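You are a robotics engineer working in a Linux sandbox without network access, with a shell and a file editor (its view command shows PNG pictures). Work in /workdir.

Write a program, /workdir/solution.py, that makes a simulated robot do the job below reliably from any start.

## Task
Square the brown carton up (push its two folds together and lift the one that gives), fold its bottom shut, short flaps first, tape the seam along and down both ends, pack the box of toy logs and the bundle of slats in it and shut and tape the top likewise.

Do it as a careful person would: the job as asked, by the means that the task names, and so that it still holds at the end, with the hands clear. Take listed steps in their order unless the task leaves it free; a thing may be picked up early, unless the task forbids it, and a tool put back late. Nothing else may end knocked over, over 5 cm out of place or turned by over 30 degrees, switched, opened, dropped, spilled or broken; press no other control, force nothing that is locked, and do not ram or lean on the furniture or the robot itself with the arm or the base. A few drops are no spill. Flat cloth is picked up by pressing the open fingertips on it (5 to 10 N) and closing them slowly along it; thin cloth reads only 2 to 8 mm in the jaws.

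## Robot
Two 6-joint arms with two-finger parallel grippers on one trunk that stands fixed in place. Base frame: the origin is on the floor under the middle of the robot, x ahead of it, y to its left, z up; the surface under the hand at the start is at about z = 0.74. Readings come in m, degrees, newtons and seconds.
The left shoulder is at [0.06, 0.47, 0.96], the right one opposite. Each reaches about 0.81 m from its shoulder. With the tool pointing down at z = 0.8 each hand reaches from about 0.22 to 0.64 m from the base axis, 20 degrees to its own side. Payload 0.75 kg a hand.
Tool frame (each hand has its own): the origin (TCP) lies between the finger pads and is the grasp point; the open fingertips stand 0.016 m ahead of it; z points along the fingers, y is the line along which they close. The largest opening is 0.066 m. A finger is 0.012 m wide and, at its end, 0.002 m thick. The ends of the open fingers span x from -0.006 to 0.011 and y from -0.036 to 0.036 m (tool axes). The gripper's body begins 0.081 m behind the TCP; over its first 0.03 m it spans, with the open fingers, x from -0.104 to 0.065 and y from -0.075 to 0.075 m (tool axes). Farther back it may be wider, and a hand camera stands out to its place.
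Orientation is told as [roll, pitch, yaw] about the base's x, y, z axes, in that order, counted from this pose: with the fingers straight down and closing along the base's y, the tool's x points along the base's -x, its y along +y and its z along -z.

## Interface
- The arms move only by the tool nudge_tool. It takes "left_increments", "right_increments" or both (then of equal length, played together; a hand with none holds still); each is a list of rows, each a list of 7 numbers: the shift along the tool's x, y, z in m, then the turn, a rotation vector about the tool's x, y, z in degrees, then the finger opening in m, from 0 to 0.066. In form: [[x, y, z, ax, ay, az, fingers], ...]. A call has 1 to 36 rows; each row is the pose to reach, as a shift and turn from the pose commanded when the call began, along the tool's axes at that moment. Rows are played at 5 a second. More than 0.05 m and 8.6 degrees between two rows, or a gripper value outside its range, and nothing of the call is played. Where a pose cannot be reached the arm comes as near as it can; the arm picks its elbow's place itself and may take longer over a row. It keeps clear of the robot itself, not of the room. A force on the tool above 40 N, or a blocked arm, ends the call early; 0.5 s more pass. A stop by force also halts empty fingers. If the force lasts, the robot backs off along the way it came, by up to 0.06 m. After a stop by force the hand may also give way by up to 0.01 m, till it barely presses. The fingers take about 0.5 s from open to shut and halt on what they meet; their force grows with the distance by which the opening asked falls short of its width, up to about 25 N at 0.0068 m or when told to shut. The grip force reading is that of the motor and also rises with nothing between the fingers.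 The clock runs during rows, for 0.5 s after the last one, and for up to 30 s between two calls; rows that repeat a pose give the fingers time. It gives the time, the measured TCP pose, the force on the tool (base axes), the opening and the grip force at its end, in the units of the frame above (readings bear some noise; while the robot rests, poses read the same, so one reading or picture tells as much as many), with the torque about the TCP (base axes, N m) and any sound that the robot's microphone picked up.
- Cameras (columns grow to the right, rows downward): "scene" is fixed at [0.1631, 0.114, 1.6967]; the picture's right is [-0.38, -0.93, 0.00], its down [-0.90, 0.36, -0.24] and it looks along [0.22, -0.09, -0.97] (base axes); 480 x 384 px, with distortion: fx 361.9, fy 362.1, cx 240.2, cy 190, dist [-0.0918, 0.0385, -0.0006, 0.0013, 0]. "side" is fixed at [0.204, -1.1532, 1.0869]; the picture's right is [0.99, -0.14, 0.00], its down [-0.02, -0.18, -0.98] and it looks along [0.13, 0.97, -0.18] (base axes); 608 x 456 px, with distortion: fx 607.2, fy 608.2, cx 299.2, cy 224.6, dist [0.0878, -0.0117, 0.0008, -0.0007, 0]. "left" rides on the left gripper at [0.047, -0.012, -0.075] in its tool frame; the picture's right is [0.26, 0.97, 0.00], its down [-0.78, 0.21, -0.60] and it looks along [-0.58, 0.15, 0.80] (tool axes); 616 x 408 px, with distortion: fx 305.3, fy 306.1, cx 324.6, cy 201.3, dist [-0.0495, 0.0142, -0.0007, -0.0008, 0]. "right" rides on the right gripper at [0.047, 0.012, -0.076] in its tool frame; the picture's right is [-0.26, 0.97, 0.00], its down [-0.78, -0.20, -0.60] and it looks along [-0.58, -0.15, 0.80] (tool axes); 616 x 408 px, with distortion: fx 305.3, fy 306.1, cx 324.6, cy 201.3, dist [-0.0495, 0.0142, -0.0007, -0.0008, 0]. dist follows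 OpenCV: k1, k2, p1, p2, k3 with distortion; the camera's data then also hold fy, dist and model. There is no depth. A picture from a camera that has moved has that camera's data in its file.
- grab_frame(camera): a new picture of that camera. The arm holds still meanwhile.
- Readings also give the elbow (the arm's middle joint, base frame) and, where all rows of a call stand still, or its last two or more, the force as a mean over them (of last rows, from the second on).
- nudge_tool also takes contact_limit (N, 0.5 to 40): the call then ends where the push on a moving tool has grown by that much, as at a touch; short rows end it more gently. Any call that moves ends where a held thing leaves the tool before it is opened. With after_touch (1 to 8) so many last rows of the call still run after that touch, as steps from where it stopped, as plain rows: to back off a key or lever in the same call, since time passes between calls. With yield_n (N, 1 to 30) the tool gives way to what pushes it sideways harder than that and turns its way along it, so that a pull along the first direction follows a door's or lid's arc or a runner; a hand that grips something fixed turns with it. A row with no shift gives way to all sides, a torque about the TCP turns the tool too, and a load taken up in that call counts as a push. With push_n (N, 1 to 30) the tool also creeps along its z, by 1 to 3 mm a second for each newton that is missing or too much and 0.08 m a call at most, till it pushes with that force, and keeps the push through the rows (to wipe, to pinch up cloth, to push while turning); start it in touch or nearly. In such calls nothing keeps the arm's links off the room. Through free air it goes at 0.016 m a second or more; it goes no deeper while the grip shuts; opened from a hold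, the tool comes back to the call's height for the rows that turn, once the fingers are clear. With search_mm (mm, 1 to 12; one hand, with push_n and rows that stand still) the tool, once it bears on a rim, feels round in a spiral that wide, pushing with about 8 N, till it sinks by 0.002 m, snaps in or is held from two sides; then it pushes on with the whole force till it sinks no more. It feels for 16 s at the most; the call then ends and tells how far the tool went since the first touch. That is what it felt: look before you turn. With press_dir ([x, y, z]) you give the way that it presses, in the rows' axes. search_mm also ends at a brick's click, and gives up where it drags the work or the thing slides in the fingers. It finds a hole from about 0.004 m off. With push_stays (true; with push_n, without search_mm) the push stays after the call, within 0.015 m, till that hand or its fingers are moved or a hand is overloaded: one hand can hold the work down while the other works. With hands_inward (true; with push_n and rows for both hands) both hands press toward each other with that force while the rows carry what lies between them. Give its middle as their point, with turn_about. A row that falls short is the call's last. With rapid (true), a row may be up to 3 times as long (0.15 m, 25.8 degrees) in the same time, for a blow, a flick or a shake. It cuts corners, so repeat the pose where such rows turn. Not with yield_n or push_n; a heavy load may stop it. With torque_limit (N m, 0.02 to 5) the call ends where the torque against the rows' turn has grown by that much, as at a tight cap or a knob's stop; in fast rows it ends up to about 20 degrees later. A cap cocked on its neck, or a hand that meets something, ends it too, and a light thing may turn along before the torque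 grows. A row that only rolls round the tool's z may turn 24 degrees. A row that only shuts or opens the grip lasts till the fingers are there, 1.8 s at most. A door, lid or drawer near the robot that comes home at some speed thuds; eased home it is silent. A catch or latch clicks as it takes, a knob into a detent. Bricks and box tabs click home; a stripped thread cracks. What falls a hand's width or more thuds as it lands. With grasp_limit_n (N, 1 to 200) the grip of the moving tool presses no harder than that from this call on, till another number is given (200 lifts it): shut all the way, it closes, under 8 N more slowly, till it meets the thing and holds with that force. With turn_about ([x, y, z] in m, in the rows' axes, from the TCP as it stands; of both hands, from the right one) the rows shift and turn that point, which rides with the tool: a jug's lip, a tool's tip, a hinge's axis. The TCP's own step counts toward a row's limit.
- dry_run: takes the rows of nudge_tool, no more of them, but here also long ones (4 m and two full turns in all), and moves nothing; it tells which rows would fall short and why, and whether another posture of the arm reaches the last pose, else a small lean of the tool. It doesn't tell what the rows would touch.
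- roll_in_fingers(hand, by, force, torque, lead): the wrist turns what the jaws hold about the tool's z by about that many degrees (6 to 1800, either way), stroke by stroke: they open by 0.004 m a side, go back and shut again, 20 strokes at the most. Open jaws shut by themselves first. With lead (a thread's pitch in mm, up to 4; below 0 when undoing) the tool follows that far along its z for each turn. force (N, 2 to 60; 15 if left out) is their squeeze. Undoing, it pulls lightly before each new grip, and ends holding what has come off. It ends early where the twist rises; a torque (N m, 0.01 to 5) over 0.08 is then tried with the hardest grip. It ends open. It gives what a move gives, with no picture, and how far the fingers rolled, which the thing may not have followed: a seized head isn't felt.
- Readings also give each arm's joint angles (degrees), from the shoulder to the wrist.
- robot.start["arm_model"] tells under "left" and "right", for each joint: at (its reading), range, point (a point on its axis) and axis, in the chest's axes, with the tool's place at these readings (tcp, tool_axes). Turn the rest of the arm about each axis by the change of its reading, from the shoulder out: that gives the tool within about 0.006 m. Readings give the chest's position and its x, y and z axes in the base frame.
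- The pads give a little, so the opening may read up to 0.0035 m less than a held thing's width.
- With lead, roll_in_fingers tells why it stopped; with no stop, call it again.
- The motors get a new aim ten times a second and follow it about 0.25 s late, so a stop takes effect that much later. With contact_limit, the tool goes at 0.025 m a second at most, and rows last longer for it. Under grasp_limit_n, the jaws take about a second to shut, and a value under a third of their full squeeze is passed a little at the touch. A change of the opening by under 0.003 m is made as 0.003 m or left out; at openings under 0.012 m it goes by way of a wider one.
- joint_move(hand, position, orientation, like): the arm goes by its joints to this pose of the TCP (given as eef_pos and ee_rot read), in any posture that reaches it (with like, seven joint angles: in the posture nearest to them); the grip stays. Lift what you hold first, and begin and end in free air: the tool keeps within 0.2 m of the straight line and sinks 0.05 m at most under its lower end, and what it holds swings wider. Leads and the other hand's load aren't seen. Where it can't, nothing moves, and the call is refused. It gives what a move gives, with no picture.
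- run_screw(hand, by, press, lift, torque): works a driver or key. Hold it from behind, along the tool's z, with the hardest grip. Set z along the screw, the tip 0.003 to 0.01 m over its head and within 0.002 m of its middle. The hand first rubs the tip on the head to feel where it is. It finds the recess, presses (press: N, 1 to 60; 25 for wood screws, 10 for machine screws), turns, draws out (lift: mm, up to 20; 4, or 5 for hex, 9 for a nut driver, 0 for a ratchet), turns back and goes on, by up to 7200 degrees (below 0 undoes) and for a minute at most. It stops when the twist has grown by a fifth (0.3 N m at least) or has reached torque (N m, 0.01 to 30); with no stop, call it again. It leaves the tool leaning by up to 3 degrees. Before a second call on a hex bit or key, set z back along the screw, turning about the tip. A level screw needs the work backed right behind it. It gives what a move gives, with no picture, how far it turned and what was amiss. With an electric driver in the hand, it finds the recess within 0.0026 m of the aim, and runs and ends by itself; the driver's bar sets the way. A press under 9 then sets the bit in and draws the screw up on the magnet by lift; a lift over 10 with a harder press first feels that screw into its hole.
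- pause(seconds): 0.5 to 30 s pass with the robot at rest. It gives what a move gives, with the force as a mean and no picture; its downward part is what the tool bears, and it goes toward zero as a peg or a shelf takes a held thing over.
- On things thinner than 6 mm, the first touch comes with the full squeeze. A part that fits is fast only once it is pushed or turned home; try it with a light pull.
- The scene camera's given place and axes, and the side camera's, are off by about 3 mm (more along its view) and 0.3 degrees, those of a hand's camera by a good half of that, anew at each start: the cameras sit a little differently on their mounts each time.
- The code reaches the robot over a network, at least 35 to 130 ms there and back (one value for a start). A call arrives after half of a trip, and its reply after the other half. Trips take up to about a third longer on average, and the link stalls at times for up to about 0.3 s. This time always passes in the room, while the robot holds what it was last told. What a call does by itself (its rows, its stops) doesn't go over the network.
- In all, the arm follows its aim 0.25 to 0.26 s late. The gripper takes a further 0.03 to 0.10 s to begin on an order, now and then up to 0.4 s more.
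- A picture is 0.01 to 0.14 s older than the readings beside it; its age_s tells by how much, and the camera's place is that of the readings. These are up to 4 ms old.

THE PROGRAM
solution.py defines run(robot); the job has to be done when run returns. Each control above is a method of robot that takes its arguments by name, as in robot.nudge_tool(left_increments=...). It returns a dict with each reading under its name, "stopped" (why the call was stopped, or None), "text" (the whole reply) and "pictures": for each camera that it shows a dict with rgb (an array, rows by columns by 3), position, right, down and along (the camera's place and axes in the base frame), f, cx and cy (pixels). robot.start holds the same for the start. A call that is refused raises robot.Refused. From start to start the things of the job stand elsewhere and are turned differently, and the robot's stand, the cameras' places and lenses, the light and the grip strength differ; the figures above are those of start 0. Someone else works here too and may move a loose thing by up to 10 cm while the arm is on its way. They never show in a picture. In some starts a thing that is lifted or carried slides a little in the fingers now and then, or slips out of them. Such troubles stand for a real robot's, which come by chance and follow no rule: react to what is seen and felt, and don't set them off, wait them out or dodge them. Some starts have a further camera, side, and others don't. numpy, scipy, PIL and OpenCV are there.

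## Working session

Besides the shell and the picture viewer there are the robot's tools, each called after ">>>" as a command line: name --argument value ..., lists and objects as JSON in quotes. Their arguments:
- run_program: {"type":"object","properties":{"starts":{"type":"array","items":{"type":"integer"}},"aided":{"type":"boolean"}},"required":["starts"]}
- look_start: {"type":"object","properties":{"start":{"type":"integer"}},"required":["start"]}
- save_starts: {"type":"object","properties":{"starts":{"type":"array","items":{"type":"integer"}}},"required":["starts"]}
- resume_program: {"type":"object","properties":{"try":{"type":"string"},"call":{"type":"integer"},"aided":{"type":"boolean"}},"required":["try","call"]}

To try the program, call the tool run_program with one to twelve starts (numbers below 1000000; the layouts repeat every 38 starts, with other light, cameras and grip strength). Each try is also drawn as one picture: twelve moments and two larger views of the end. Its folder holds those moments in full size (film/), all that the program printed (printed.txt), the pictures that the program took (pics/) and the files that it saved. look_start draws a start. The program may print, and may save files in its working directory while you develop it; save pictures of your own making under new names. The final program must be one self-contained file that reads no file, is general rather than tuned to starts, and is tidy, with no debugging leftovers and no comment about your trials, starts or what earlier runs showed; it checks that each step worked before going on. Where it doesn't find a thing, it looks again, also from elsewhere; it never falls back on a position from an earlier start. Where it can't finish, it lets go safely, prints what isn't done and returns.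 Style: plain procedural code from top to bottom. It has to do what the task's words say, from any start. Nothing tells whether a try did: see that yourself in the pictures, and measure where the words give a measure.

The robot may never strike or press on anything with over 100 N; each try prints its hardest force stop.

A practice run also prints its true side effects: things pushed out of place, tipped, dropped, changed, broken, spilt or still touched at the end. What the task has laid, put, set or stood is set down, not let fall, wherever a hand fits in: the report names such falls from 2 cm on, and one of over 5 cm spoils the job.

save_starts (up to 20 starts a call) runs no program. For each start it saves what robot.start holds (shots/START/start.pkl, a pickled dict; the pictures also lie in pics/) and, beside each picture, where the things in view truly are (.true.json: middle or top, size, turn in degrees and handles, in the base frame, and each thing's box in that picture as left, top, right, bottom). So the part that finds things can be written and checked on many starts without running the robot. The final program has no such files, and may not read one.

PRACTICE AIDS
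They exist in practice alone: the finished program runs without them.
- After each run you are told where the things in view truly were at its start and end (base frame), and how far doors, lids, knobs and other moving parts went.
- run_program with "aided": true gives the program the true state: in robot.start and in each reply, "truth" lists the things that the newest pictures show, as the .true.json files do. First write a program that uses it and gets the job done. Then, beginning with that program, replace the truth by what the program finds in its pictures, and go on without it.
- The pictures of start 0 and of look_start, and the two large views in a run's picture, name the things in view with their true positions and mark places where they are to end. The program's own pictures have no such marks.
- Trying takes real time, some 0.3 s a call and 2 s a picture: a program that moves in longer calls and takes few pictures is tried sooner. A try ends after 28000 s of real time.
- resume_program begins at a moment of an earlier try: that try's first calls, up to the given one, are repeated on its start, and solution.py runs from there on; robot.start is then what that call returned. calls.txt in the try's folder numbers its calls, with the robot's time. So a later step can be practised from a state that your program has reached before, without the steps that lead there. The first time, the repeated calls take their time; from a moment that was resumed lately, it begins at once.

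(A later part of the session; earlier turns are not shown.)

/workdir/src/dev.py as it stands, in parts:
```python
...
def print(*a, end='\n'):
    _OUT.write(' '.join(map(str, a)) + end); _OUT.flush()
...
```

```bash
cd /workdir; cat > tools/sum.py <<'E'
import sys,glob,re
for d in sorted(glob.glob(f'/workdir/runs/{int(sys.argv[1]):03d}_*'),key=lambda d:int(d.split('start')[1])):
    L=open(d+'/log.txt').read().split('\n'); st=[l[3:] for l in L if l.startswith('==')]
    print(d.split('_')[-1],[l for l in L if l.startswith('cal')][:1],len(st),st[-1:],*[l[:150] for l in L if l.startswith(('!!','DONE','Not')) or 'REFUSED' in l or re.match(r'\w*Error',l)])
E
python3 tools/sum.py 67; for s in 0 5; do sed -n '/== square_up/,/FIND lying/p' runs/067_start$s/log.txt | cut -c1-170 | head -24; done;  sed -n '/== square_up/,$p' runs/067_start1/log.txt | cut -c1-200 | head -10
```

```text
start0 ['cal 0.15 36 [-0.1 -0.3 -0.1  1.8 -2.  -0.7] [-1.6 -0.   0.1  2.5  1.2 -0.3] [694 -60 862]'] 3 ['slide_to_work'] !!  the carton doesn't stay where it is put
start1 ['cal 0.18 36 [ 1.9 -0.5  0.3 -0.8 -5.7 -2. ] [-2.4 -0.4  0.3  2.6  1.9  4. ] [ 701 -147  813]'] 1 ['square_up'] !!  stopped in row 11 (left hand): the force on the tool passed its limit at 40 N (the readings are from after the stop); the commanded pose is now th
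start4 ['cal 0.14 36 [-1.6 -0.1 -0.   4.8 -0.6 -1.1] [-0.9  0.2 -0.3  1.4  0.1  2. ] [ 770 -128  859]'] 9 ['slide_to_work'] !!  left hand out of reach, approached as far as the arm can: row 6 (row 6: the arm would meet the robot's body; short by 0.004 m and 0.0 degrees)
start5 ['cal 0.14 36 [ 0.2 -0.1 -0.1 -0.8 -0.5  1.3] [-0.2  0.1 -0.   0.7 -1.   3.7] [ 736 -119  860]'] 3 ['slide_to_work'] !!  the carton doesn't stay where it is put
start6 ['cal 0.14 36 [ 0.5  0.4 -0.2 -0.5 -0.6 -1.9] [ 0.1  0.3  0.1 -0.8 -0.  -2.6] [646 -64 863]'] 3 ['slide_to_work'] !!  the carton doesn't stay where it is put
start9 ['cal 0.14 36 [ 0.1 -0.2  0.1  0.4 -0.4 -0.7] [-1.1 -0.3  0.1  2.1  1.  -0.3] [743 -33 863]'] 7 ['pack'] !!  stopped in row 9 (left hand): the held thing left the tool; the commanded pose is now the measured one
start10 ['cal 0.15 36 [-1.3  0.4 -0.1  3.2  0.  -0.8] [ 0.9 -0.3  0.3 -2.4 -1.9  2.4] [ 821 -124  855]'] 3 ['slide_to_work'] !!  the right hand can't reach [ 0.491 -0.275  1.006] and go on from there
start15 ['cal 0.17 36 [ 0.9 -0.3  0.3 -3.6  1.1 -1.2] [ 2.  -0.1 -0.3 -3.4 -0.8  1.3] [711 -24 866]'] 1 ['square_up'] !!  stopped in row 2 (left hand): the force on the tool passed its limit at 40 N (the readings are from after the stop); the commanded pose is now the
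start18 ['cal 0.16 36 [-0.2 -0.1 -0.   1.  -1.6  3.7] [ 1.3  0.  -0.2 -3.9 -1.1 -0.7] [752 -71 861]'] 8 ['splay_flaps'] !!  the carton has been moved !!  the carton has been moved !!  the carton has been moved
start28 ['cal 0.13 36 [ 0.7  0.1 -0.  -2.7  0.4 -0.9] [ 1.1  0.   0.  -1.6 -1.7  1.5] [ 740 -119  859]'] 3 ['slide_to_work'] !!  the carton doesn't stay where it is put
start32 ['cal 0.14 36 [ 1.6 -0.1 -0.1 -3.4 -1.1  0.6] [ 0.  -0.1 -0.2 -0.9  0.9  1. ] [869 -61 858]'] 10 ['close_side'] DONE
start33 ['cal 0.13 36 [-0.2 -0.1 -0.  -0.2  1.7 -2.4] [ 0.7 -0.1  0.2 -0.6 -0.9  1.1] [760 -89 852]'] 10 ['close_side'] DONE
== square_up
  FIND flat pics 27-29
    
#30 t43 | l [366 102 859] e[0 1 0] a0.3 F[0 0 3] w54.0
#31 t46 | r [399 -289 864] e[-1 1 0] a0.2 F[1 0 4] w54.0
  FIND flat pics 32-34
     bb=0 fb=0 lb=0 rb=-0 lw=2 | C[382 -95 746] y95
#35 t48 | l [365 101 779] e[-1 1 1] a0.3 F[1 -1 4] w54.0 | r [399 -290 784] e[-1 0 0] a0.3 F[1 0 3] w54.0
#36 t56 | l [372 58 759] e[2 4 -4] a0.5 F[8 -5 -7] w54.0 | r [398 -236 879] e[3 -2 2] a0.5 F[0 -4 -4] w54.0
#37 t59 | l [371 55 781] e[1 3 -4] a0.7 F[7 -5 -9] w54.0 | r [395 -184 895] e[4 4 14] a1.8 F[-6 -6 15] w54.5
  pic 38 square bb=0 fb=0 lb=0 rb=-0 lw=95 | C[382 -64 828] y96
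#39 t61 | l [363 129 926] e[0 1 -1] a0.5 F[7 -6 -3] w64.1
#40 t67 | r [383 -85 853] e[1 0 1] a0.3 F[-6 -7 2] w54.0
#41 t73 | r [393 -213 899] e[-1 0 0] a0.4 F[7 5 -2] w54.0
#42 t74 | r [396 -260 946] e[-2 0 -2] a0.4 F[4 2 -3] w65.9
#43 t76 | l [359 220 1179] e[-1 0 -1] a0.3 F[-7 5 -8] w64.1
#44 t78 | r [459 -360 1149] e[-1 0 -1] a0.3 F[-10 -2 -6] w65.9
  FIND lying pics 45-47
== square_up
  FIND flat pics 27-29
     bb=0 rb=-0 | C[ 415 -144  746] y91
#30 t40 | l [415 53 857] e[1 1 -1] a0.3 F[-8 8 1] w55.9
#31 t43 | r [413 -340 865] e[-1 -1 1] a0.3 F[1 0 3] w55.9
  FIND flat pics 32-34
     bb=0 fb=0 lb=0 rb=-0 lw=2 | C[ 415 -144  746] y91
#35 t45 | l [412 53 779] e[-2 1 0] a0.3 F[0 -2 3] w55.9 | r [412 -339 787] e[-2 0 3] a0.1 F[1 0 3] w55.9
#36 t52 | l [420 12 760] e[6 7 -2] a0.7 F[10 -5 -5] w55.9 | r [417 -287 879] e[3 -3 2] a0.6 F[1 -4 -2] w56.1
#37 t55 | l [419  9 778] e[5 6 -7] a1.3 F[8 -4 -8] w55.9 | r [418 -234 896] e[4 4 14] a1.7 F[-9 -6 18] w56.4
  pic 38 square bb=0 fb=0 lb=0 rb=-0 lw=94 | C[ 417 -114  826] y91
#39 t58 | l [415 83 926] e[1 1 -1] a0.3 F[7 -6 -4] w63.9
#40 t63 | r [415 -131 854] e[1 0 2] a0.2 F[-6 -6 2] w55.9
#41 t69 | r [413 -261 897] e[-1 -1 -1] a0.2 F[9 3 -3] w55.9
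#42 t71 | r [415 -306 948] e[1 1 1] a0.4 F[1 1 -5] w66.0
#43 t73 | l [362 222 1179] e[2 2 -1] a0.5 F[-6 6 -7] w63.9
#44 t75 | r [459 -362 1152] e[-1 -2 2] a0.4 F[-10 -3 -7] w66.0
  FIND lying pics 45-47
== square_up
  FIND flat pics 27-29
     | C[ 358 -128  746] y96
#30 t41 | l [337 68 859] e[-1 1 0] a0.1 F[2 -1 3] w56.2
#31 t44 | r [380 -323 865] e[1 -1 0] a0.4 F[1 -1 3] w56.2
  FIND flat pics 32-34
     bb=0 fb=0 lb=0 rb=-0 lw=2 | C[ 358 -128  746] y96
#35 t45 | l [337 66 779] e[-1 -1 0] a0.2 F[1 -2 4] w56.2 | r [379 -323 783] e[0 -1 -1] a0.3 F[2 0 4] w56.2
#36 t48 | l [347 51 762] e[0 0 0] a0.1 F[1 -1 4] w55.8 | r [382 -309 764] e[0 0 0] a0.1 F[5 -1 1] w56.2 stopped in row 11 (left hand): the force on the tool passed its limit at 40 N (the readings are 
!!  stopped in row 11 (left hand): the force on the tool passed its limit at 40 N (the readings are from after the stop); the commanded pose is now the measured one
```

```bash
cd /workdir; ls; wc -l src/*.py exp/i1.py; cat src/parts; cat src/core.py
```

```text
exp
pics
runs
shots
solution.py
src
start0
tools
v
   328 src/core.py
   296 src/core_h1.py
   252 src/core_old.py
   142 src/dev.py
   131 src/dev_h1.py
   133 src/dev_old.py
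   433 src/job.py
   274 src/job_h1.py
   164 src/see.py
    27 exp/i1.py
  2180 total
src/core.py src/see.py src/job.py
import numpy as np
import cv2
from scipy.spatial.transform import Rotation as Rot

HANDS = ("left", "right")
CAMERAS = ("scene", *HANDS)
SIDE = {"left": -1, "right": 1}
X, Y, UP = np.eye(3)
TOOL_DOWN = np.diag([-1.0, 1.0, -1.0])
TOOL_IN_WRIST = np.array([[0.0, 0.0, 1.0], [0.0, 1.0, 0.0], [-1.0, 0.0, 0.0]])
UPPER_ARM, UPPER_BEND, FOREARM, HAND = 0.3059, 11.23, 0.3, 0.1997
JOINT_LOW = np.array([-175, -104, 13, -173, -103, -173])
JOINT_HIGH = np.array([175, 69, 176, 173, 124, 173])
NEUTRAL = (10.0, -5.0, 95.0, 0.0, 80.0, 0.0)
OPEN = 0.066
HAND_POINTS = np.array([(x, y, z) for xs, ys, zs in (((0.002,), (-0.036, 0.036), (0.016, -0.02, -0.05)),
                                                     ((-0.03, 0.03), (-0.075, -0.025, 0.025, 0.075), (-0.081, -0.14)),
                                                     ((-0.104, -0.07, 0.065), (-0.025, 0.025), (-0.078, -0.115)),
                                                     ((-0.035, 0.035), (-0.035, 0.035), (-0.2,)))
                        for x in xs for y in ys for z in zs])
SLACK = np.array([0.17, 0.3, 0.48, 0.15, 0.27, 0.2])
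SAG = np.array([[0, 0, 0], [1.055, 0.754, 0.181], [0, 0.401, 0.035], [0, 0, 0.545], [0, 0, 0.29], [0, 0, 0]])
LOAD_SAG = np.array([0, 1.15, 0.5, 3.5, 2.3, 3.0])
SOFTNESS = np.array([0.26, 0.3, 0.18, 0.7, 0.2, 3.0])
S = {}


class Unfinished(Exception):
    pass


def unit(v):
    return np.asarray(v, float) / np.linalg.norm(v)


def turn(axis, degrees):
    return cv2.Rodrigues(unit(axis) * np.radians(degrees))[0]


def level(heading):
    return np.array([np.cos(np.radians(heading)), np.sin(np.radians(heading)), 0.0])


def heading_of(v):
    return float(np.degrees(np.arctan2(v[1], v[0])))


def wrap(angle, period=360):
    return (angle + period / 2) % period - period / 2


def aim(heading, dip, roll=0.0):
    """Tool axes with the fingers pointing along heading, dip degrees below the horizon."""
    return turn(UP, heading) @ turn(Y, dip - 90) @ TOOL_DOWN @ turn(UP, roll)


def shoulder(h):
    return np.array([0.06, -0.47 * SIDE[h], 0.96])


def links(h, q):
    """The axes of the six joints, the directions of upper arm, forearm and hand, and the tool's axes."""
    s = SIDE[h]
    waist = turn(UP, s * q[0])
    fore = waist @ turn(Y, q[1] + q[2] - 90) @ turn(X, s * q[3])
    hand = fore @ turn(Y, q[4]) @ turn(X, s * q[5])
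    joints = np.array([s * UP, waist[:, 1], waist[:, 1], s * fore[:, 0], fore[:, 1], s * hand[:, 0]])
    return joints, np.array([waist @ turn(Y, q[1] + UPPER_BEND) @ UP, fore[:, 0], hand[:, 0]]), hand @ TOOL_IN_WRIST


def forward(h, q):
    _, limbs, axes = links(h, q)
    return shoulder(h) + np.array([UPPER_ARM, FOREARM, HAND]) @ limbs, axes


def sag(h, q):
    """By how many degrees each joint gives under the weight of the arm and of what the hand carries."""
    joints, limbs, axes = links(h, q)
    levers = SAG @ limbs
    if S["load"][h] is not None:
        from_wrist = HAND * limbs[2] + axes @ S["load"][h]
        from_elbow = from_wrist + FOREARM * limbs[1]
        from_shoulder = from_elbow + UPPER_ARM * limbs[0]
        levers += LOAD_SAG[:, None] * np.array([from_shoulder] * 2 + [from_elbow] + [from_wrist] * 3)
    return np.sum(joints * np.cross(UP, levers), axis=1)


def strain(h, q, push):
    """By how many degrees each joint has to be led on for the tool to push with the given force."""
    joints, limbs, _ = links(h, q)
    levers = np.cumsum((np.array([[UPPER_ARM], [FOREARM], [HAND]]) * limbs)[::-1], axis=0)[[2, 2, 1, 0, 0, 0]]
    return SOFTNESS * np.sum(joints * np.cross(levers, push), axis=1)


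def inverse(h, p, axes, near):
    """Joint angles for a tool pose, nearest to the given ones; None if the arm is too short."""
    s = SIDE[h]
    w = p - HAND * axes[:, 2] - shoulder(h)
    d = np.linalg.norm(w)
    if d >= UPPER_ARM + FOREARM:
        return None
    lift = np.degrees(np.arcsin(w[2] / d) + np.arccos((UPPER_ARM ** 2 + d * d - FOREARM ** 2) / (2 * UPPER_ARM * d)))
    bend = np.degrees(np.arccos((UPPER_ARM ** 2 + FOREARM ** 2 - d * d) / (2 * UPPER_ARM * FOREARM)))
    arm = [s * heading_of(w), 90 - lift - UPPER_BEND, 180 - bend + UPPER_BEND]
    m = (turn(UP, s * arm[0]) @ turn(Y, arm[1] + arm[2] - 90)).T @ axes @ TOOL_IN_WRIST.T
    a, b, c = np.degrees([np.arctan2(m[1, 0], -m[2, 0]), np.arccos(np.clip(m[0, 0], -1, 1)), np.arctan2(m[0, 1], m[0, 2])])
    ways = [np.array(arm + [s * a, b, s * c]), np.array(arm + [s * a + 180, -b, s * c + 180])]
    ways = sorted((near + wrap(q - near) for q in ways), key=lambda q: np.abs(q - near).sum())
    return ways[0] if within(h, ways[0]) or abs(near[4]) > 20 else wrap(ways[1])


def note(reply):
    """Keeps a reply's readings, with the tool poses corrected by the joints' offsets."""
    for h in HANDS:
        if h + "_eef_pos" in reply:
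            axes = Rot.from_euler("xyz", reply[h + "_ee_rot"], degrees=True).as_matrix() @ TOOL_DOWN
            S["read"][h] = (np.array(reply[h + "_eef_pos"]), axes)
            S["joints"][h] = np.delete(reply[h + "_joint angles"], 2)
            S["at"][h] = true_pose(h, S["read"][h], S["joints"][h], S["offset"][h])
            S["force"][h] = np.array(reply[h + "_ft_force"])
            S["width"][h] = reply[h + "_gripper_width"]
    S["heard"] += reply.get("heard", "")
    return reply


def true_pose(h, read, joints, offset):
    (p0, r0), (p1, r1) = forward(h, joints), forward(h, joints + offset)
    return read[0] + p1 - p0, r1 @ r0.T @ read[1]


def begin(robot):
    S.update(robot=robot, read={}, at={}, joints={}, force={}, width={}, heard="", things={},
             mount={camera: np.zeros(6) for camera in CAMERAS},
             offset={h: np.zeros(6) for h in HANDS}, lead={h: np.zeros(6) for h in HANDS},
             grip={h: OPEN for h in HANDS}, push={h: np.zeros(3) for h in HANDS}, load={h: None for h in HANDS})
    note(robot.start)
    S["sent"] = dict(S["read"])
    S["goal"] = dict(S["joints"])
    S["cmd"] = dict(S["at"])


def set_offsets(h, offset):
    S["goal"][h] = S["goal"][h] + offset - S["offset"][h]
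    S["offset"][h] = np.array(offset, float)
    S["cmd"][h] = forward(h, S["goal"][h])
    S["at"][h] = true_pose(h, S["read"][h], S["joints"][h], S["offset"][h])


def between(a, b, t):
    swing = Rot.from_matrix(a[1].T @ b[1]).as_rotvec()
    return (a[0] + (b[0] - a[0]) * t, a[1] @ Rot.from_rotvec(swing * t).as_matrix(),
            *(u + (v - u) * t for u, v in zip(a[2:], b[2:])))


def gap(a, b):
    return np.linalg.norm(b[0] - a[0]), np.degrees(Rot.from_matrix(a[1].T @ b[1]).magnitude())


def within(h, q):
    return q is not None and np.all(JOINT_LOW < q - S["offset"][h]) and np.all(q - S["offset"][h] < JOINT_HIGH)


def plan_rows(h, poses):
    """Turns true poses into rows of (joints, lead against the joints' friction, pose to send, opening)."""
    q, lead, rows = S["goal"][h], S["lead"][h], []
    for p, axes, grip, push in poses:
        new = inverse(h, p, axes, q)
        if not within(h, new):
            raise Unfinished(f"the {h} hand can't reach {np.round(p, 3)}")
        give = sag(h, new)
        slack = SLACK + np.eye(6)[1] * 0.6 * abs(give[1])
        lead = np.clip(lead + 8 * (new - q), -slack, slack)
        q = new
        rows.append((q, lead, forward(h, q - S["offset"][h] - give + lead + strain(h, q, push)), grip, push))
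    return rows


def play(rows):
    """Plays planned rows and keeps track of where the command lies afterwards."""
    for k in range(0, len(next(iter(rows.values()))), 36):
        part = {h: r[k:k + 36] for h, r in rows.items()}
        args = {}
        for h, r in part.items():
            p0, r0 = S["sent"][h]
            args[h + "_increments"] = [
                [*map(float, r0.T @ (p - p0)), *map(float, Rot.from_matrix(r0.T @ axes).as_rotvec(degrees=True)),
                 float(np.clip(grip, 0, OPEN))] for _, _, (p, axes), grip, _ in r]
        reply = note(S["robot"].nudge_tool(**args))
        short = next((f"{key}: {text}" for key, text in reply.items() if "out of reach" in key), None)
        if reply["stopped"] or short:
            for h in HANDS if reply["stopped"] else part:
                rest_at(h, S["joints"][h] + S["offset"][h])
            raise Unfinished(reply["stopped"] or short)
        for h, r in part.items():
            S["goal"][h], S["lead"][h], S["sent"][h], S["grip"][h], S["push"][h] = r[-1]
            S["cmd"][h] = forward(h, S["goal"][h])
            S["goal"][h] = inverse(h, *S["cmd"][h], S["joints"][h] + S["offset"][h])


def rest_at(h, q):
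    """Notes that the command lies where it holds the arm at these true joint angles."""
    S["goal"][h], S["cmd"][h], S["sent"][h] = q, forward(h, q), forward(h, q - S["offset"][h] - sag(h, q))
    S["lead"][h], S["push"][h] = np.zeros(6), np.zeros(3)


def move(left=None, right=None, step=0.03, swing=7.0):
    """Takes one or both hands along straight lines through (position, axes[, opening[, push]]) poses."""
    paths = {h: [p] if isinstance(p, tuple) else list(p) for h, p in zip(HANDS, (left, right)) if p is not None}
    last = {h: (*S["cmd"][h], S["grip"][h], S["push"][h]) for h in paths}
    poses = {h: [] for h in paths}
    for k in range(max(map(len, paths.values()))):
        goal = {}
        for h, path in paths.items():
            w = path[min(k, len(path) - 1)]
            w = (*w, None, np.zeros(3)) if len(w) == 2 else (*w, np.zeros(3))[:4]
            goal[h] = tuple(old if new is None else np.asarray(new, float) for old, new in zip(last[h], w))
        n = max(int(max(np.divide(gap(last[h], goal[h]), (step, swing)).max(),
                        np.linalg.norm(goal[h][3] - last[h][3]) / 8) - 1e-6) + 1 for h in paths)
        for h in paths:
            poses[h] += [between(last[h], goal[h], (i + 1) / n) for i in range(n)]
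        last = goal
    rows = {h: plan_rows(h, poses[h]) for h in paths}
    for h in rows:
        sent = [S["sent"][h]] + [row[2] for row in rows[h]]
        if step > 0.002 and any(d > 0.048 or a > 8.4 for d, a in map(gap, sent, sent[1:])):
            return move(left, right, 0.7 * step, 0.7 * swing)
    play(rows)


def follow(h, q, poses):
    """The joint angles along a path begun in posture q, or None where a joint leaves its range or has to race."""
    way, last = [q], poses[0]
    for pose in poses[1:]:
        d, a = gap(last, pose)
        n = int(max(d / 0.02, a / 6)) + 1
        for i in range(n):
            way.append(inverse(h, *between(last[:2], pose[:2], (i + 1) / n), way[-1]))
            if not within(h, way[-1]) or np.abs(way[-1] - way[-2]).max() > 45:
                return None
        last = pose
    return np.array(way)


def posture(h, poses, spare=0.5):
    """The joint angles at the first pose from which the arm gets through the others best, or None."""
    q = inverse(h, *poses[0][:2], np.zeros(6))
    options = []
    for start in [] if q is None else (q, wrap(q * [1, 1, 1, 1, -1, 1] + [0, 0, 0, 180, 0, 180])):
        way = follow(h, start, poses) if within(h, start) else None
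        if way is not None:
            room = np.minimum(way - S["offset"][h] - JOINT_LOW, JOINT_HIGH - way + S["offset"][h])
            if room.min() > spare:
                cost = np.abs(start - S["goal"][h]).max() - 8 * min(room[:, 3:].min(), 25) + 60 * (start[4] < 0)
                options.append((cost, start))
    return min(options, key=lambda option: option[0])[1] if options else None


def reaches(h, poses, spare=0.5):
    return posture(h, poses, spare) is not None


def glide(h, q):
    """Turns all joints evenly to these angles."""
    steps = int(np.abs(q - S["goal"][h]).max() / 6) + 2
    move(**{h: [forward(h, angles) for angles in np.linspace(S["goal"][h], q, steps)[1:]]}, step=0.04, swing=8)


def swing_to(h, q):
    """Takes an arm by its joints to these joint angles; tells whether the robot found a way."""
    p, axes = forward(h, q - S["offset"][h] - sag(h, q))
    try:
        reply = note(S["robot"].joint_move(
            hand=h, position=p.tolist(), like=np.insert(q, 2, 0).tolist(),
            orientation=Rot.from_matrix(axes @ TOOL_DOWN).as_euler("xyz", degrees=True).tolist()))
    except S["robot"].Refused:
        return False
    if reply["stopped"]:
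        for hand in HANDS:
            rest_at(hand, S["joints"][hand] + S["offset"][hand])
        raise Unfinished(reply["stopped"])
    rest_at(h, q)
    return True


def jump(h, *poses):
    """Takes a hand through free air to the first pose, in a posture that suits the ones to follow."""
    q = posture(h, poses)
    if q is None:
        raise Unfinished(f"the {h} hand can't reach {np.round(poses[0][0], 3)} and go on from there")
    way = follow(h, S["goal"][h], [S["cmd"][h], poses[0]])
    if way is not None and np.abs(way[-1] - q).max() < 1 and np.abs(np.diff(way, axis=0)).max() < 20:
        move(**{h: poses[0]}, step=0.04, swing=8)
    elif swing_to(h, q) or swing_to(h, np.array(NEUTRAL)) and swing_to(h, q):
        move(**{h: poses[0]})
    else:
        raise Unfinished(f"the {h} arm finds no way to {np.round(poses[0][0], 3)}")


def hand_points(poses):
    return np.concatenate([pose[0] + HAND_POINTS @ pose[1].T for pose in poses])


def clearance(points, without=None):
    """How near the points come to the things that have been seen."""
    return min((np.abs((points - centre) @ axes) - size / 2).max(axis=1).min()
               for name, (centre, axes, size) in S["things"].items() if name != without)


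def at(point, axes, part, *opening):
    """The tool pose that brings a part of the hand, given in the tool's axes, to a point."""
    return (point - axes @ part, axes, *opening)


def where(h, part):
    return S["at"][h][0] + S["at"][h][1] @ part


def shifted(pose, by):
    return (pose[0] + by, *pose[1:])


def pressing(pose, newtons):
    return (*pose[:3], -UP * newtons)


def both(path, **options):
    """Moves both hands along the path that a function gives for each."""
    move(**{h: path(h) for h in HANDS}, **options)
```

```bash
cd /workdir; cat src/see.py; cat src/dev.py; cat exp/i1.py
```

```text
LEAFLET_GUESS = np.array([0.68, -0.08, 0.87])
LEAFLET_AXES = np.array([-Y, unit([0.6, 0, 1]), unit([-1, 0, 0.6])]).T
LEAFLET_VIEWS = ((-25, -25, 148, 76, 83, -26), (50, -30, 150, -100, 30, 15), (39, 7, 150, -18, -52, 71),
                 (46, 11, 61, -8, 82, 15))
ERROR_SPREAD = np.array(([1, 0.25, 0.3, 3, 1, 1.7] + [0.0017] * 3 + [0.17] * 3) * 2
                        + [0.003, 0.003, 0.005] + [0.3] * 3 + [0.1, 0.3, 0.3])


def look(camera):
    """A new picture, with the readings that its camera's place depends on."""
    picture = S["robot"].grab_frame(camera=camera)["pictures"][camera]
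    view = dict(camera=camera, rgb=picture["rgb"], dist=np.array(picture["dist"], float),
                lens=np.array([[picture["f"], 0, picture["cx"]], [0, picture["fy"], picture["cy"]], [0, 0, 1]]),
                told=(np.array(picture["position"]), np.array([picture[k] for k in ("right", "down", "along")]).T),
                arm=(S["read"].get(camera), S["joints"].get(camera)))
    view["place"] = camera_place(view, S["offset"].get(camera), S["mount"][camera])
    return view


def camera_place(view, offset, mount):
    position, axes = view["told"]
    if view["camera"] in HANDS:
        read, joints = view["arm"]
        tool = true_pose(view["camera"], read, joints, offset)
        error = tool[1] @ read[1].T
        position, axes = tool[0] + error @ (position - read[0]), error @ axes
    return position + axes @ mount[:3], axes @ Rot.from_rotvec(mount[3:], degrees=True).as_matrix()


def project(view, points):
    """The pixels at which points appear; those far outside the picture are kept just outside it."""
    d = (points - view["place"][0]) @ view["place"][1]
    x, y = np.moveaxis(np.clip(d[..., :2] / np.maximum(d[..., 2:], 1e-3), -1.6, 1.6), -1, 0)
    k1, k2, p1, p2, k3 = view["dist"]
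    r2 = np.minimum(x * x + y * y, 2.5)
    k = 1 + r2 * (k1 + r2 * (k2 + r2 * k3))
    bent = [x * k + 2 * p1 * x * y + p2 * (r2 + 2 * x * x), y * k + 2 * p2 * x * y + p1 * (r2 + 2 * y * y)]
    return np.stack(bent, -1) * np.diag(view["lens"])[:2] + view["lens"][:2, 2]


def rectify(view, image, points):
    """What a picture shows at a grid of points."""
    return cv2.remap(image, project(view, points).astype(np.float32), None, cv2.INTER_LINEAR)


def leaflet_features(view):
    """Features of the print, found in a frontal view: their rays in the camera's axes, and their descriptors."""
    def on_leaflet(cells):
        return LEAFLET_GUESS + (cells - [400, 300]) * [0.001, -0.001] @ LEAFLET_AXES[:, :2].T
    grey = cv2.cvtColor(view["rgb"], cv2.COLOR_RGB2GRAY)
    frontal = rectify(view, grey, on_leaflet(np.dstack(np.meshgrid(np.arange(800), np.arange(600)))))
    keys, descriptors = cv2.SIFT_create(contrastThreshold=0.03).detectAndCompute(frontal, None)
    cells = np.array([key.pt for key in keys]).reshape(-1, 2)
    rays = (on_leaflet(cells) - view["place"][0]) @ view["place"][1]
    return cells, rays / rays[:, 2:], descriptors


def shared_features(a, b):
    """The rays of the features that two views have in common, or None."""
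    if min(len(a[0]), len(b[0])) < 20:
        return None
    pairs = np.array([(m.queryIdx, m.trainIdx) for m, n in cv2.BFMatcher().knnMatch(a[2], b[2], k=2)
                      if m.distance < 0.75 * n.distance])
    if len(pairs) < 20:
        return None
    good = cv2.findHomography(a[0][pairs[:, 0]], b[0][pairs[:, 1]], cv2.RANSAC, 2.0)[1].ravel() > 0
    return (a[1][pairs[good, 0]], b[1][pairs[good, 1]]) if good.sum() >= 20 else None


def fit_errors(views):
    """Finds the joints' offsets and the cameras' mounting errors that make all views of the leaflet agree."""
    features = [leaflet_features(view) for view in views]
    shared = {(i, j): shared_features(features[i], features[j]) for i in range(len(views)) for j in range(i)}
    shared = {pair: rays for pair, rays in shared.items() if rays}
    if not shared:
        return False

    def unpack(x):
        e = x * ERROR_SPREAD
        normal = unit(LEAFLET_AXES @ [e[31], e[32], 1])
        return (dict(left=e[:6], right=e[12:18]), dict(left=e[6:12], right=e[18:24], scene=e[24:30]),
                (normal, normal @ LEAFLET_GUESS + e[30]))

    def misfits(x):
        offset, mount, (normal, distance) = unpack(x)
        places = [camera_place(view, offset.get(view["camera"]), mount[view["camera"]]) for view in views]
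        out = []
        for pair, rays in shared.items():
            spots, blur = [], 0
            for k, ray in zip(pair, rays):
                ray = ray @ places[k][1].T
                depth = ((distance - normal @ places[k][0]) / (ray @ normal))[:, None]
                spots.append(places[k][0] + depth * ray)
                blur = blur + (depth / views[k]["lens"][0, 0]) ** 2
            out.append(((spots[0] - spots[1]) @ LEAFLET_AXES[:, :2] / np.sqrt(blur)).ravel())
        return np.concatenate(out)

    x = np.zeros(len(ERROR_SPREAD))
    for tolerance in (100, 30, 10, 3, 1, 0.5, 0.5, 0.5):
        misfit = misfits(x)
        slopes = np.array([misfits(x + step) - misfit for step in np.eye(len(x)) * 1e-4]).T / 1e-4
        weighted = slopes.T / (1 + (misfit / tolerance) ** 2) / (4 * tolerance) ** 2
        x -= np.linalg.solve(weighted @ slopes + np.eye(len(x)), weighted @ misfit + x)
    offset, S["mount"], (normal, distance) = unpack(x)
    S["_cal"] = (np.median(np.abs(misfit)), {k: len(r[0]) for k, r in shared.items()}, x)
    for h in HANDS:
        set_offsets(h, offset[h])
    spots = []
    for (k, _), (rays, _) in shared.items():
        position, axes = camera_place(views[k], offset.get(views[k]["camera"]), S["mount"][views[k]["camera"]])
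        rays = rays @ axes.T
        spots += list(position + rays * ((distance - normal @ position) / (rays @ normal))[:, None])
    across = unit(np.cross(UP, normal))
    axes = np.array([across, np.cross(normal, across), normal]).T
    middle = axes @ np.percentile(spots @ axes, [0.5, 99.5], axis=0).mean(axis=0)
    S["things"]["leaflet"] = (middle - 0.05 * normal, axes, np.array([0.44, 0.33, 0.1]))
    used = [views[k]["camera"] for k in set(np.ravel(list(shared)))]
    return min(map(used.count, HANDS)) >= 3 and np.median(np.abs(misfit)) < 0.6


def calibrate():
    """Looks at the leaflet from several postures to learn how far the readings are off."""
    views = []
    for h in HANDS:
        move(**{h: (np.array([0.36, -0.42 * SIDE[h], 1.12]), aim(0, 80))}, step=0.04, swing=8)
    for nod in (0, 6):
        views.append(look("scene"))
        for h in HANDS:
            for q in LEAFLET_VIEWS:
                if swing_to(h, np.add(q, [0, 0, 0, 0, nod, 0.0])):
                    views.append(look(h))
            jump(h, LOOKOUT[h])
        if fit_errors(views):
            return
    raise Unfinished("the cameras don't show the leaflet well enough to calibrate the arms")


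LOOKOUT = {"left": (np.array([0.36, 0.22, 1.18]), aim(-85, 82), OPEN),
           "right": (np.array([0.46, -0.36, 1.15]), aim(105, 80), OPEN)}


def survey():
    """Pictures from all cameras, with the hands clear of the work."""
    for h in HANDS:
        if gap(S["cmd"][h], LOOKOUT[h])[0] > 0.002:
            jump(h, LOOKOUT[h])
    return [look(camera) for camera in CAMERAS]


TABLE = 0.74
GOODS = {"box of toy logs": (0.125, 0.052, 0.042), "bundle of slats": (0.15, 0.032, 0.03)}


def note_things(views):
    """Keeps the boxes round the goods and the tape gun, for the hands to stay clear of."""
    for name, size in GOODS.items():
        point, heading = find_goods(views, name)
        S["things"][name] = (point, turn(UP, heading), np.array(size))
    S["gun_place"] = point, heading = find_gun(views)
    axes = turn(UP, heading)
    S["things"]["gun handle"] = (point + axes @ [0.094, -0.01, -0.005], axes, np.array([0.307, 0.07, 0.048]))
    S["things"]["tape roll"] = (point + axes @ [0.128, 0.025, 0], axes, np.array([0.09, 0.106, 0.058]))
import json as _js, pickle as _pk, base64 as _b64, copy as _copy, traceback as _tb
np.set_printoptions(precision=4, suppress=True, linewidth=200)
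_LOG = []
_OUT = open('log.txt', 'w')
def print(*a, end='\n'):
    _OUT.write(' '.join(map(str, a)) + end); _OUT.flush()
TRUTH = {}
def mm(v): return np.round(np.asarray(v) * 1000).astype(int)
class _Proxy:
    def __init__(s, robot, n0):
        s._r = robot; s._n = n0; s.start = robot.start; s.Refused = robot.Refused; s._pend = None; s._last = None
        s._truth(robot.start)
    def _truth(s, r):
        if 'truth' in r:
            TRUTH['_new'] = sorted(set([t['name'] for t in r['truth']] + (TRUTH.get('_new', []) if s._last == 'grab_frame' else [])))
            for t in r['truth']: TRUTH[t['name']] = t
    def _snap(s):
        if _LOG: _LOG[-1]['S'] = _copy.deepcopy({k: v for k, v in S.items() if k != 'robot' and not k.startswith('_')})
    def _flush(s):
        if s._pend is None: return
        n, name, kw, r = s._pend; s._pend = None
        o = f"#{n} t{r['time_s']:.0f}"
        for h in HANDS:
            if h + '_increments' in kw or kw.get('hand') == h or name == 'pause':
                p = S['at'][h][0]
                o += f" | {h[0]} {mm(p)} e{mm(p-S['cmd'][h][0])} a{gap(S['at'][h],S['cmd'][h])[1]:.1f} F{np.round(r[h+'_ft_force']).astype(int)} w{r[h+'_gripper_width']*1000:.1f}"
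        known = ('time_s', 'left_', 'right_', 'chest', 'left joints', 'right joints', 'stops so far')
        ex = [l for l in r['text'].split('\n') if not l.startswith(known)]
        print(o.replace('  ', ' ').replace('[ ', '['), *ex)
    def __getattr__(s, name):
        def f(**kw):
            s._snap(); s._flush()
            s._n += 1
            try: r = getattr(s._r, name)(**kw)
            except s.Refused as e:
                print(f'#{s._n} REFUSED {name} {e}'); raise
            s._truth(r); s._last = name
            for c, pc in r.get('pictures', {}).items():
                cv2.imwrite(f'p{s._n:04d}_{c}.png', pc['rgb'][..., ::-1])
                _js.dump({k: (np.asarray(v).tolist()) for k, v in pc.items() if k != 'rgb'}, open(f'p{s._n:04d}_{c}.json', 'w'))
            _LOG.append(dict(n=s._n, name=name, kw=kw, reply={k: v for k, v in r.items() if k not in ('pictures',)}))
            if 'time_s' in r: s._pend = (s._n, name, kw, r)
            return r
        return f
def say(*a):
    S['robot']._flush(); print(*a)
def tr(tag=''):
    o = tag + ' '
    sh = {'front': 'F', 'back': 'B', 'left': 'L', 'right': 'R', 'bottom': 'b', 'top': 't', 'wall': 'w', 'flap': ''}
    for n in sorted(TRUTH.get('_new', []), key=lambda n: n.split()[-2:][::-1] + n.split()[2:3]):
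        t = TRUTH[n]
        if 'now' in t and n.startswith('brown'): o += ''.join(sh[w] for w in n.split()[2:]) + f"={t[chr(110)+chr(111)+chr(119)]:g} "
    for n in ('brown carton', 'red tape gun'):
        if n in TRUTH.get('_new', []):
            t = TRUTH[n]; o += f"| {n[-6:]} {t['centre']} y{t['yaw']} t{t['tilt']} "
    say(o)
def snap(*cams):
    for c in cams or ('side',):
        look(c)
    tr(f"  pic {S['robot']._n}")
def run(robot):
    px = _Proxy(robot, _RESUME[0] if _RESUME else 0)
    try:
        if _RESUME:
            S.update(_pk.loads(_b64.b64decode(_RESUME[1]))); S['robot'] = px
        else:
            begin(px)
        start(); experiment()
    except Exception:
        px._flush(); print(_tb.format_exc())
    finally:
        px._snap(); px._flush()
        _pk.dump(_LOG, open('log.pkl', 'wb'))
OFFS = {2: ([0.08,0.19,-0.11,0.01,-0.07,2.12], [1.21,0.06,0.32,-4.25,-0.16,-0.96]),
        4: ([-1.57,-0.16,0.01,4.88,-0.73,-1.43], [-0.9,0.17,-0.2,1.37,0.14,2.24]),
        23: ([-0.01,-0.15,0.35,1.36,-0.97,1.38], [0.68,0.05,0.16,-3.13,1.49,-1.79])}
def known(s):
    for h, o in zip(HANDS, OFFS[s]): set_offsets(h, np.array(o))
CAM={'left':(np.array([0.047,-0.012,-0.075]),unit([-0.58,0.15,0.80])),'right':(np.array([0.047,0.012,-0.076]),unit([-0.58,-0.15,0.80]))}
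def view(h,target,R,dist,*g):
    o,a=CAM[h]; return (np.array(target)-R@(o+a*dist),R,*g)
def ang(tag=''):
    o=''
    for n in sorted(TRUTH['_new'],key=lambda n:n.split()[-2:][::-1]):
        if n.endswith('flap') or n.endswith('left wall'): o+=' '+''.join(w[0] for w in n.split()[2:4])+'=%.0f'%TRUTH[n]['now']
    return o
def watch(tag,lid=None):
    if not WATCH: return
    look(WATCH); 
    if lid is None: tr(f"  pic {S['robot']._n} {tag}")
    else:
        t=TRUTH['red tape gun']; hp=np.array(t['handles'][0]); R=S['at']['right'][1]@S['gun'][1].T
        d=R.T@(np.array(t['centre'])-hp); pry=heading_of(d)-10.8; piv=np.degrees(np.arctan2(d[2],d[0]))
        G=R@turn(UP,pry)@turn(Y,-piv); c,yaw=lid; f=lambda p:mm([(p-c)@level(yaw),(p-c)@level(yaw-90),(p-c)[2]])
        lean=np.degrees(np.arctan2(-G[:,0]@level(yaw),-G[2,0]))
        tr(f"  pic {S['robot']._n} roller {f(hp+G@ROLLER)} read {f(S['at']['right'][0]+R@(ROLLER-S['gun'][0]))} lean {lean:.0f} pry {pry:.0f} piv {piv:.0f}")
WATCH='scene'
def tr(tag=''):
    if not TRUTH: return
    o=tag+ang()
    for k,v in ((' lt=-0',''),(' rt=-0',''),(' lt=0',''),(' rt=0',''),(' ft=0',''),(' bt=0',''),(' ft=-0',''),(' bt=-0',''),(' lb=90',''),(' rb=90',''),(' fb=90',''),(' bb=90','')): o=o.replace(k,v)
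    c=carton()
    if c: o+=f" | C{mm(c[0])} y{c[1]:.0f}"
    say(o)
def carton():
    N=TRUTH.get('_new',[]); g=lambda n,k='centre':np.array(TRUTH[n][k],float)
    if 'brown carton' in N and 'brown carton back wall' in N:
        c=(g('brown carton')+g('brown carton back wall'))/2
        ax=[g(n,'axis') for n in N if n.endswith('flap') and ('front' in n or 'back' in n)]
        if ax: return c,heading_of(ax[0])%180
    if 'brown carton left wall' in N and 'brown carton right wall' in N:
        a,b=g('brown carton left wall'),g('brown carton right wall'); return (a+b)/2,heading_of(a-b)%180
def find_carton(views,shape,guess=None):
    say(f"  FIND {shape} pics {S['robot']._n-len(views)+1}-{S['robot']._n}"+others()); tr('    ')
    if shape=='flat':
        t=TRUTH['brown carton']; return np.array([*t['centre'][:2],TABLE]),t['yaw']%180
    c=carton()
    if c and shape=='lying': c=(np.array(TRUTH['brown carton']['centre'])+(c[0]-TRUTH['brown carton']['centre']),c[1])
    return (np.array([c[0][0],c[0][1],TABLE]),c[1]) if c else guess
_WAS={}
def others():
    o=''
    for n in ('box of toy logs','bundle of slats','red tape gun','carton leaflet'):
        if n in TRUTH:
            t=TRUTH[n]; v=np.array([*mm(t['centre']),t['yaw'],t['tilt']]).astype(int)
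            if n not in _WAS or np.abs(v-_WAS[n]).max()>3: o+=f' {n.split()[-1]}{v}'; _WAS[n]=v
    return o
def find_goods(views,name):
    o=others()
    if o: say('  ',o)
    t=TRUTH[name]; return np.array(t['centre']),t['yaw']
def find_gun(views):
    o=others()
    if o: say('  ',o)
    t=TRUTH['red tape gun']; return np.array(t['handles'][0]),t['yaw']
def gun_in_hand():
    look('scene'); look('right'); t=TRUTH['red tape gun']; p,Rt=S['at']['right']; R=Rt@S['gun'][1].T; hp=np.array(t['handles'][0])
    d=R.T@(np.array(t['centre'])-hp); pry=heading_of(d)-10.8; piv=np.degrees(np.arctan2(d[2],d[0]))
    if 'red tape gun' not in TRUTH['_new'] or abs(pry)>30: say('  gun unseen'); return S['gun']
    G=R@turn(UP,pry)@turn(Y,-piv); say('  gun pry %.1f piv %.1f'%(pry,piv),mm(G.T@(p-hp))); return G.T@(p-hp),G.T@Rt
def start(): pass

def step(f,*a):
    for k in range(3):
        say('==',f.__name__)
        try: return f(*a)
        except Unfinished as e:
            say('!! ',e)
            if 'been moved' not in str(e) or k==2: raise
            for h in HANDS: move(**{h:shifted(S['cmd'][h],UP*0.05)})
            v=survey()
            if f is not square_up:
                i=[j for j,x in enumerate(a) if isinstance(x,tuple)][0]; a=list(a); a[i]=find_carton(v,'open',a[i])
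def experiment():
    calibrate(); c=S['_cal']; say('cal %.2f'%c[0],len(c[1]),S['offset']['left'].round(1),S['offset']['right'].round(1),mm(S['things']['leaflet'][0]))
    v=survey(); note_things(v)
    far=any(np.abs(mm(TRUTH['box of toy logs']['centre'][:2])-p).max()<4 for p in ([408,164],[428,179],[397,136]))
    S['work']=(np.array([0.395,-0.145,TABLE]),133) if far else (np.array([0.362,-0.138,TABLE]),134); S['gun']=GUN_HANGING
    box=step(square_up)
    box=step(stand_up,box)
    box=step(slide_to_work,'standing',box,0.902)
    box=step(close_side,'standing','sealed',box,0.902)
    box=step(turn_over,box)
    box=step(splay_flaps,box)
    box=step(pack,'box of toy logs',box,0.748)
    box=step(pack,'bundle of slats',box,0.790)
    box=step(slide_to_work,'splayed',box,0.832)
    box=step(close_side,'splayed','shut',box,0.832)
    say('DONE')
```

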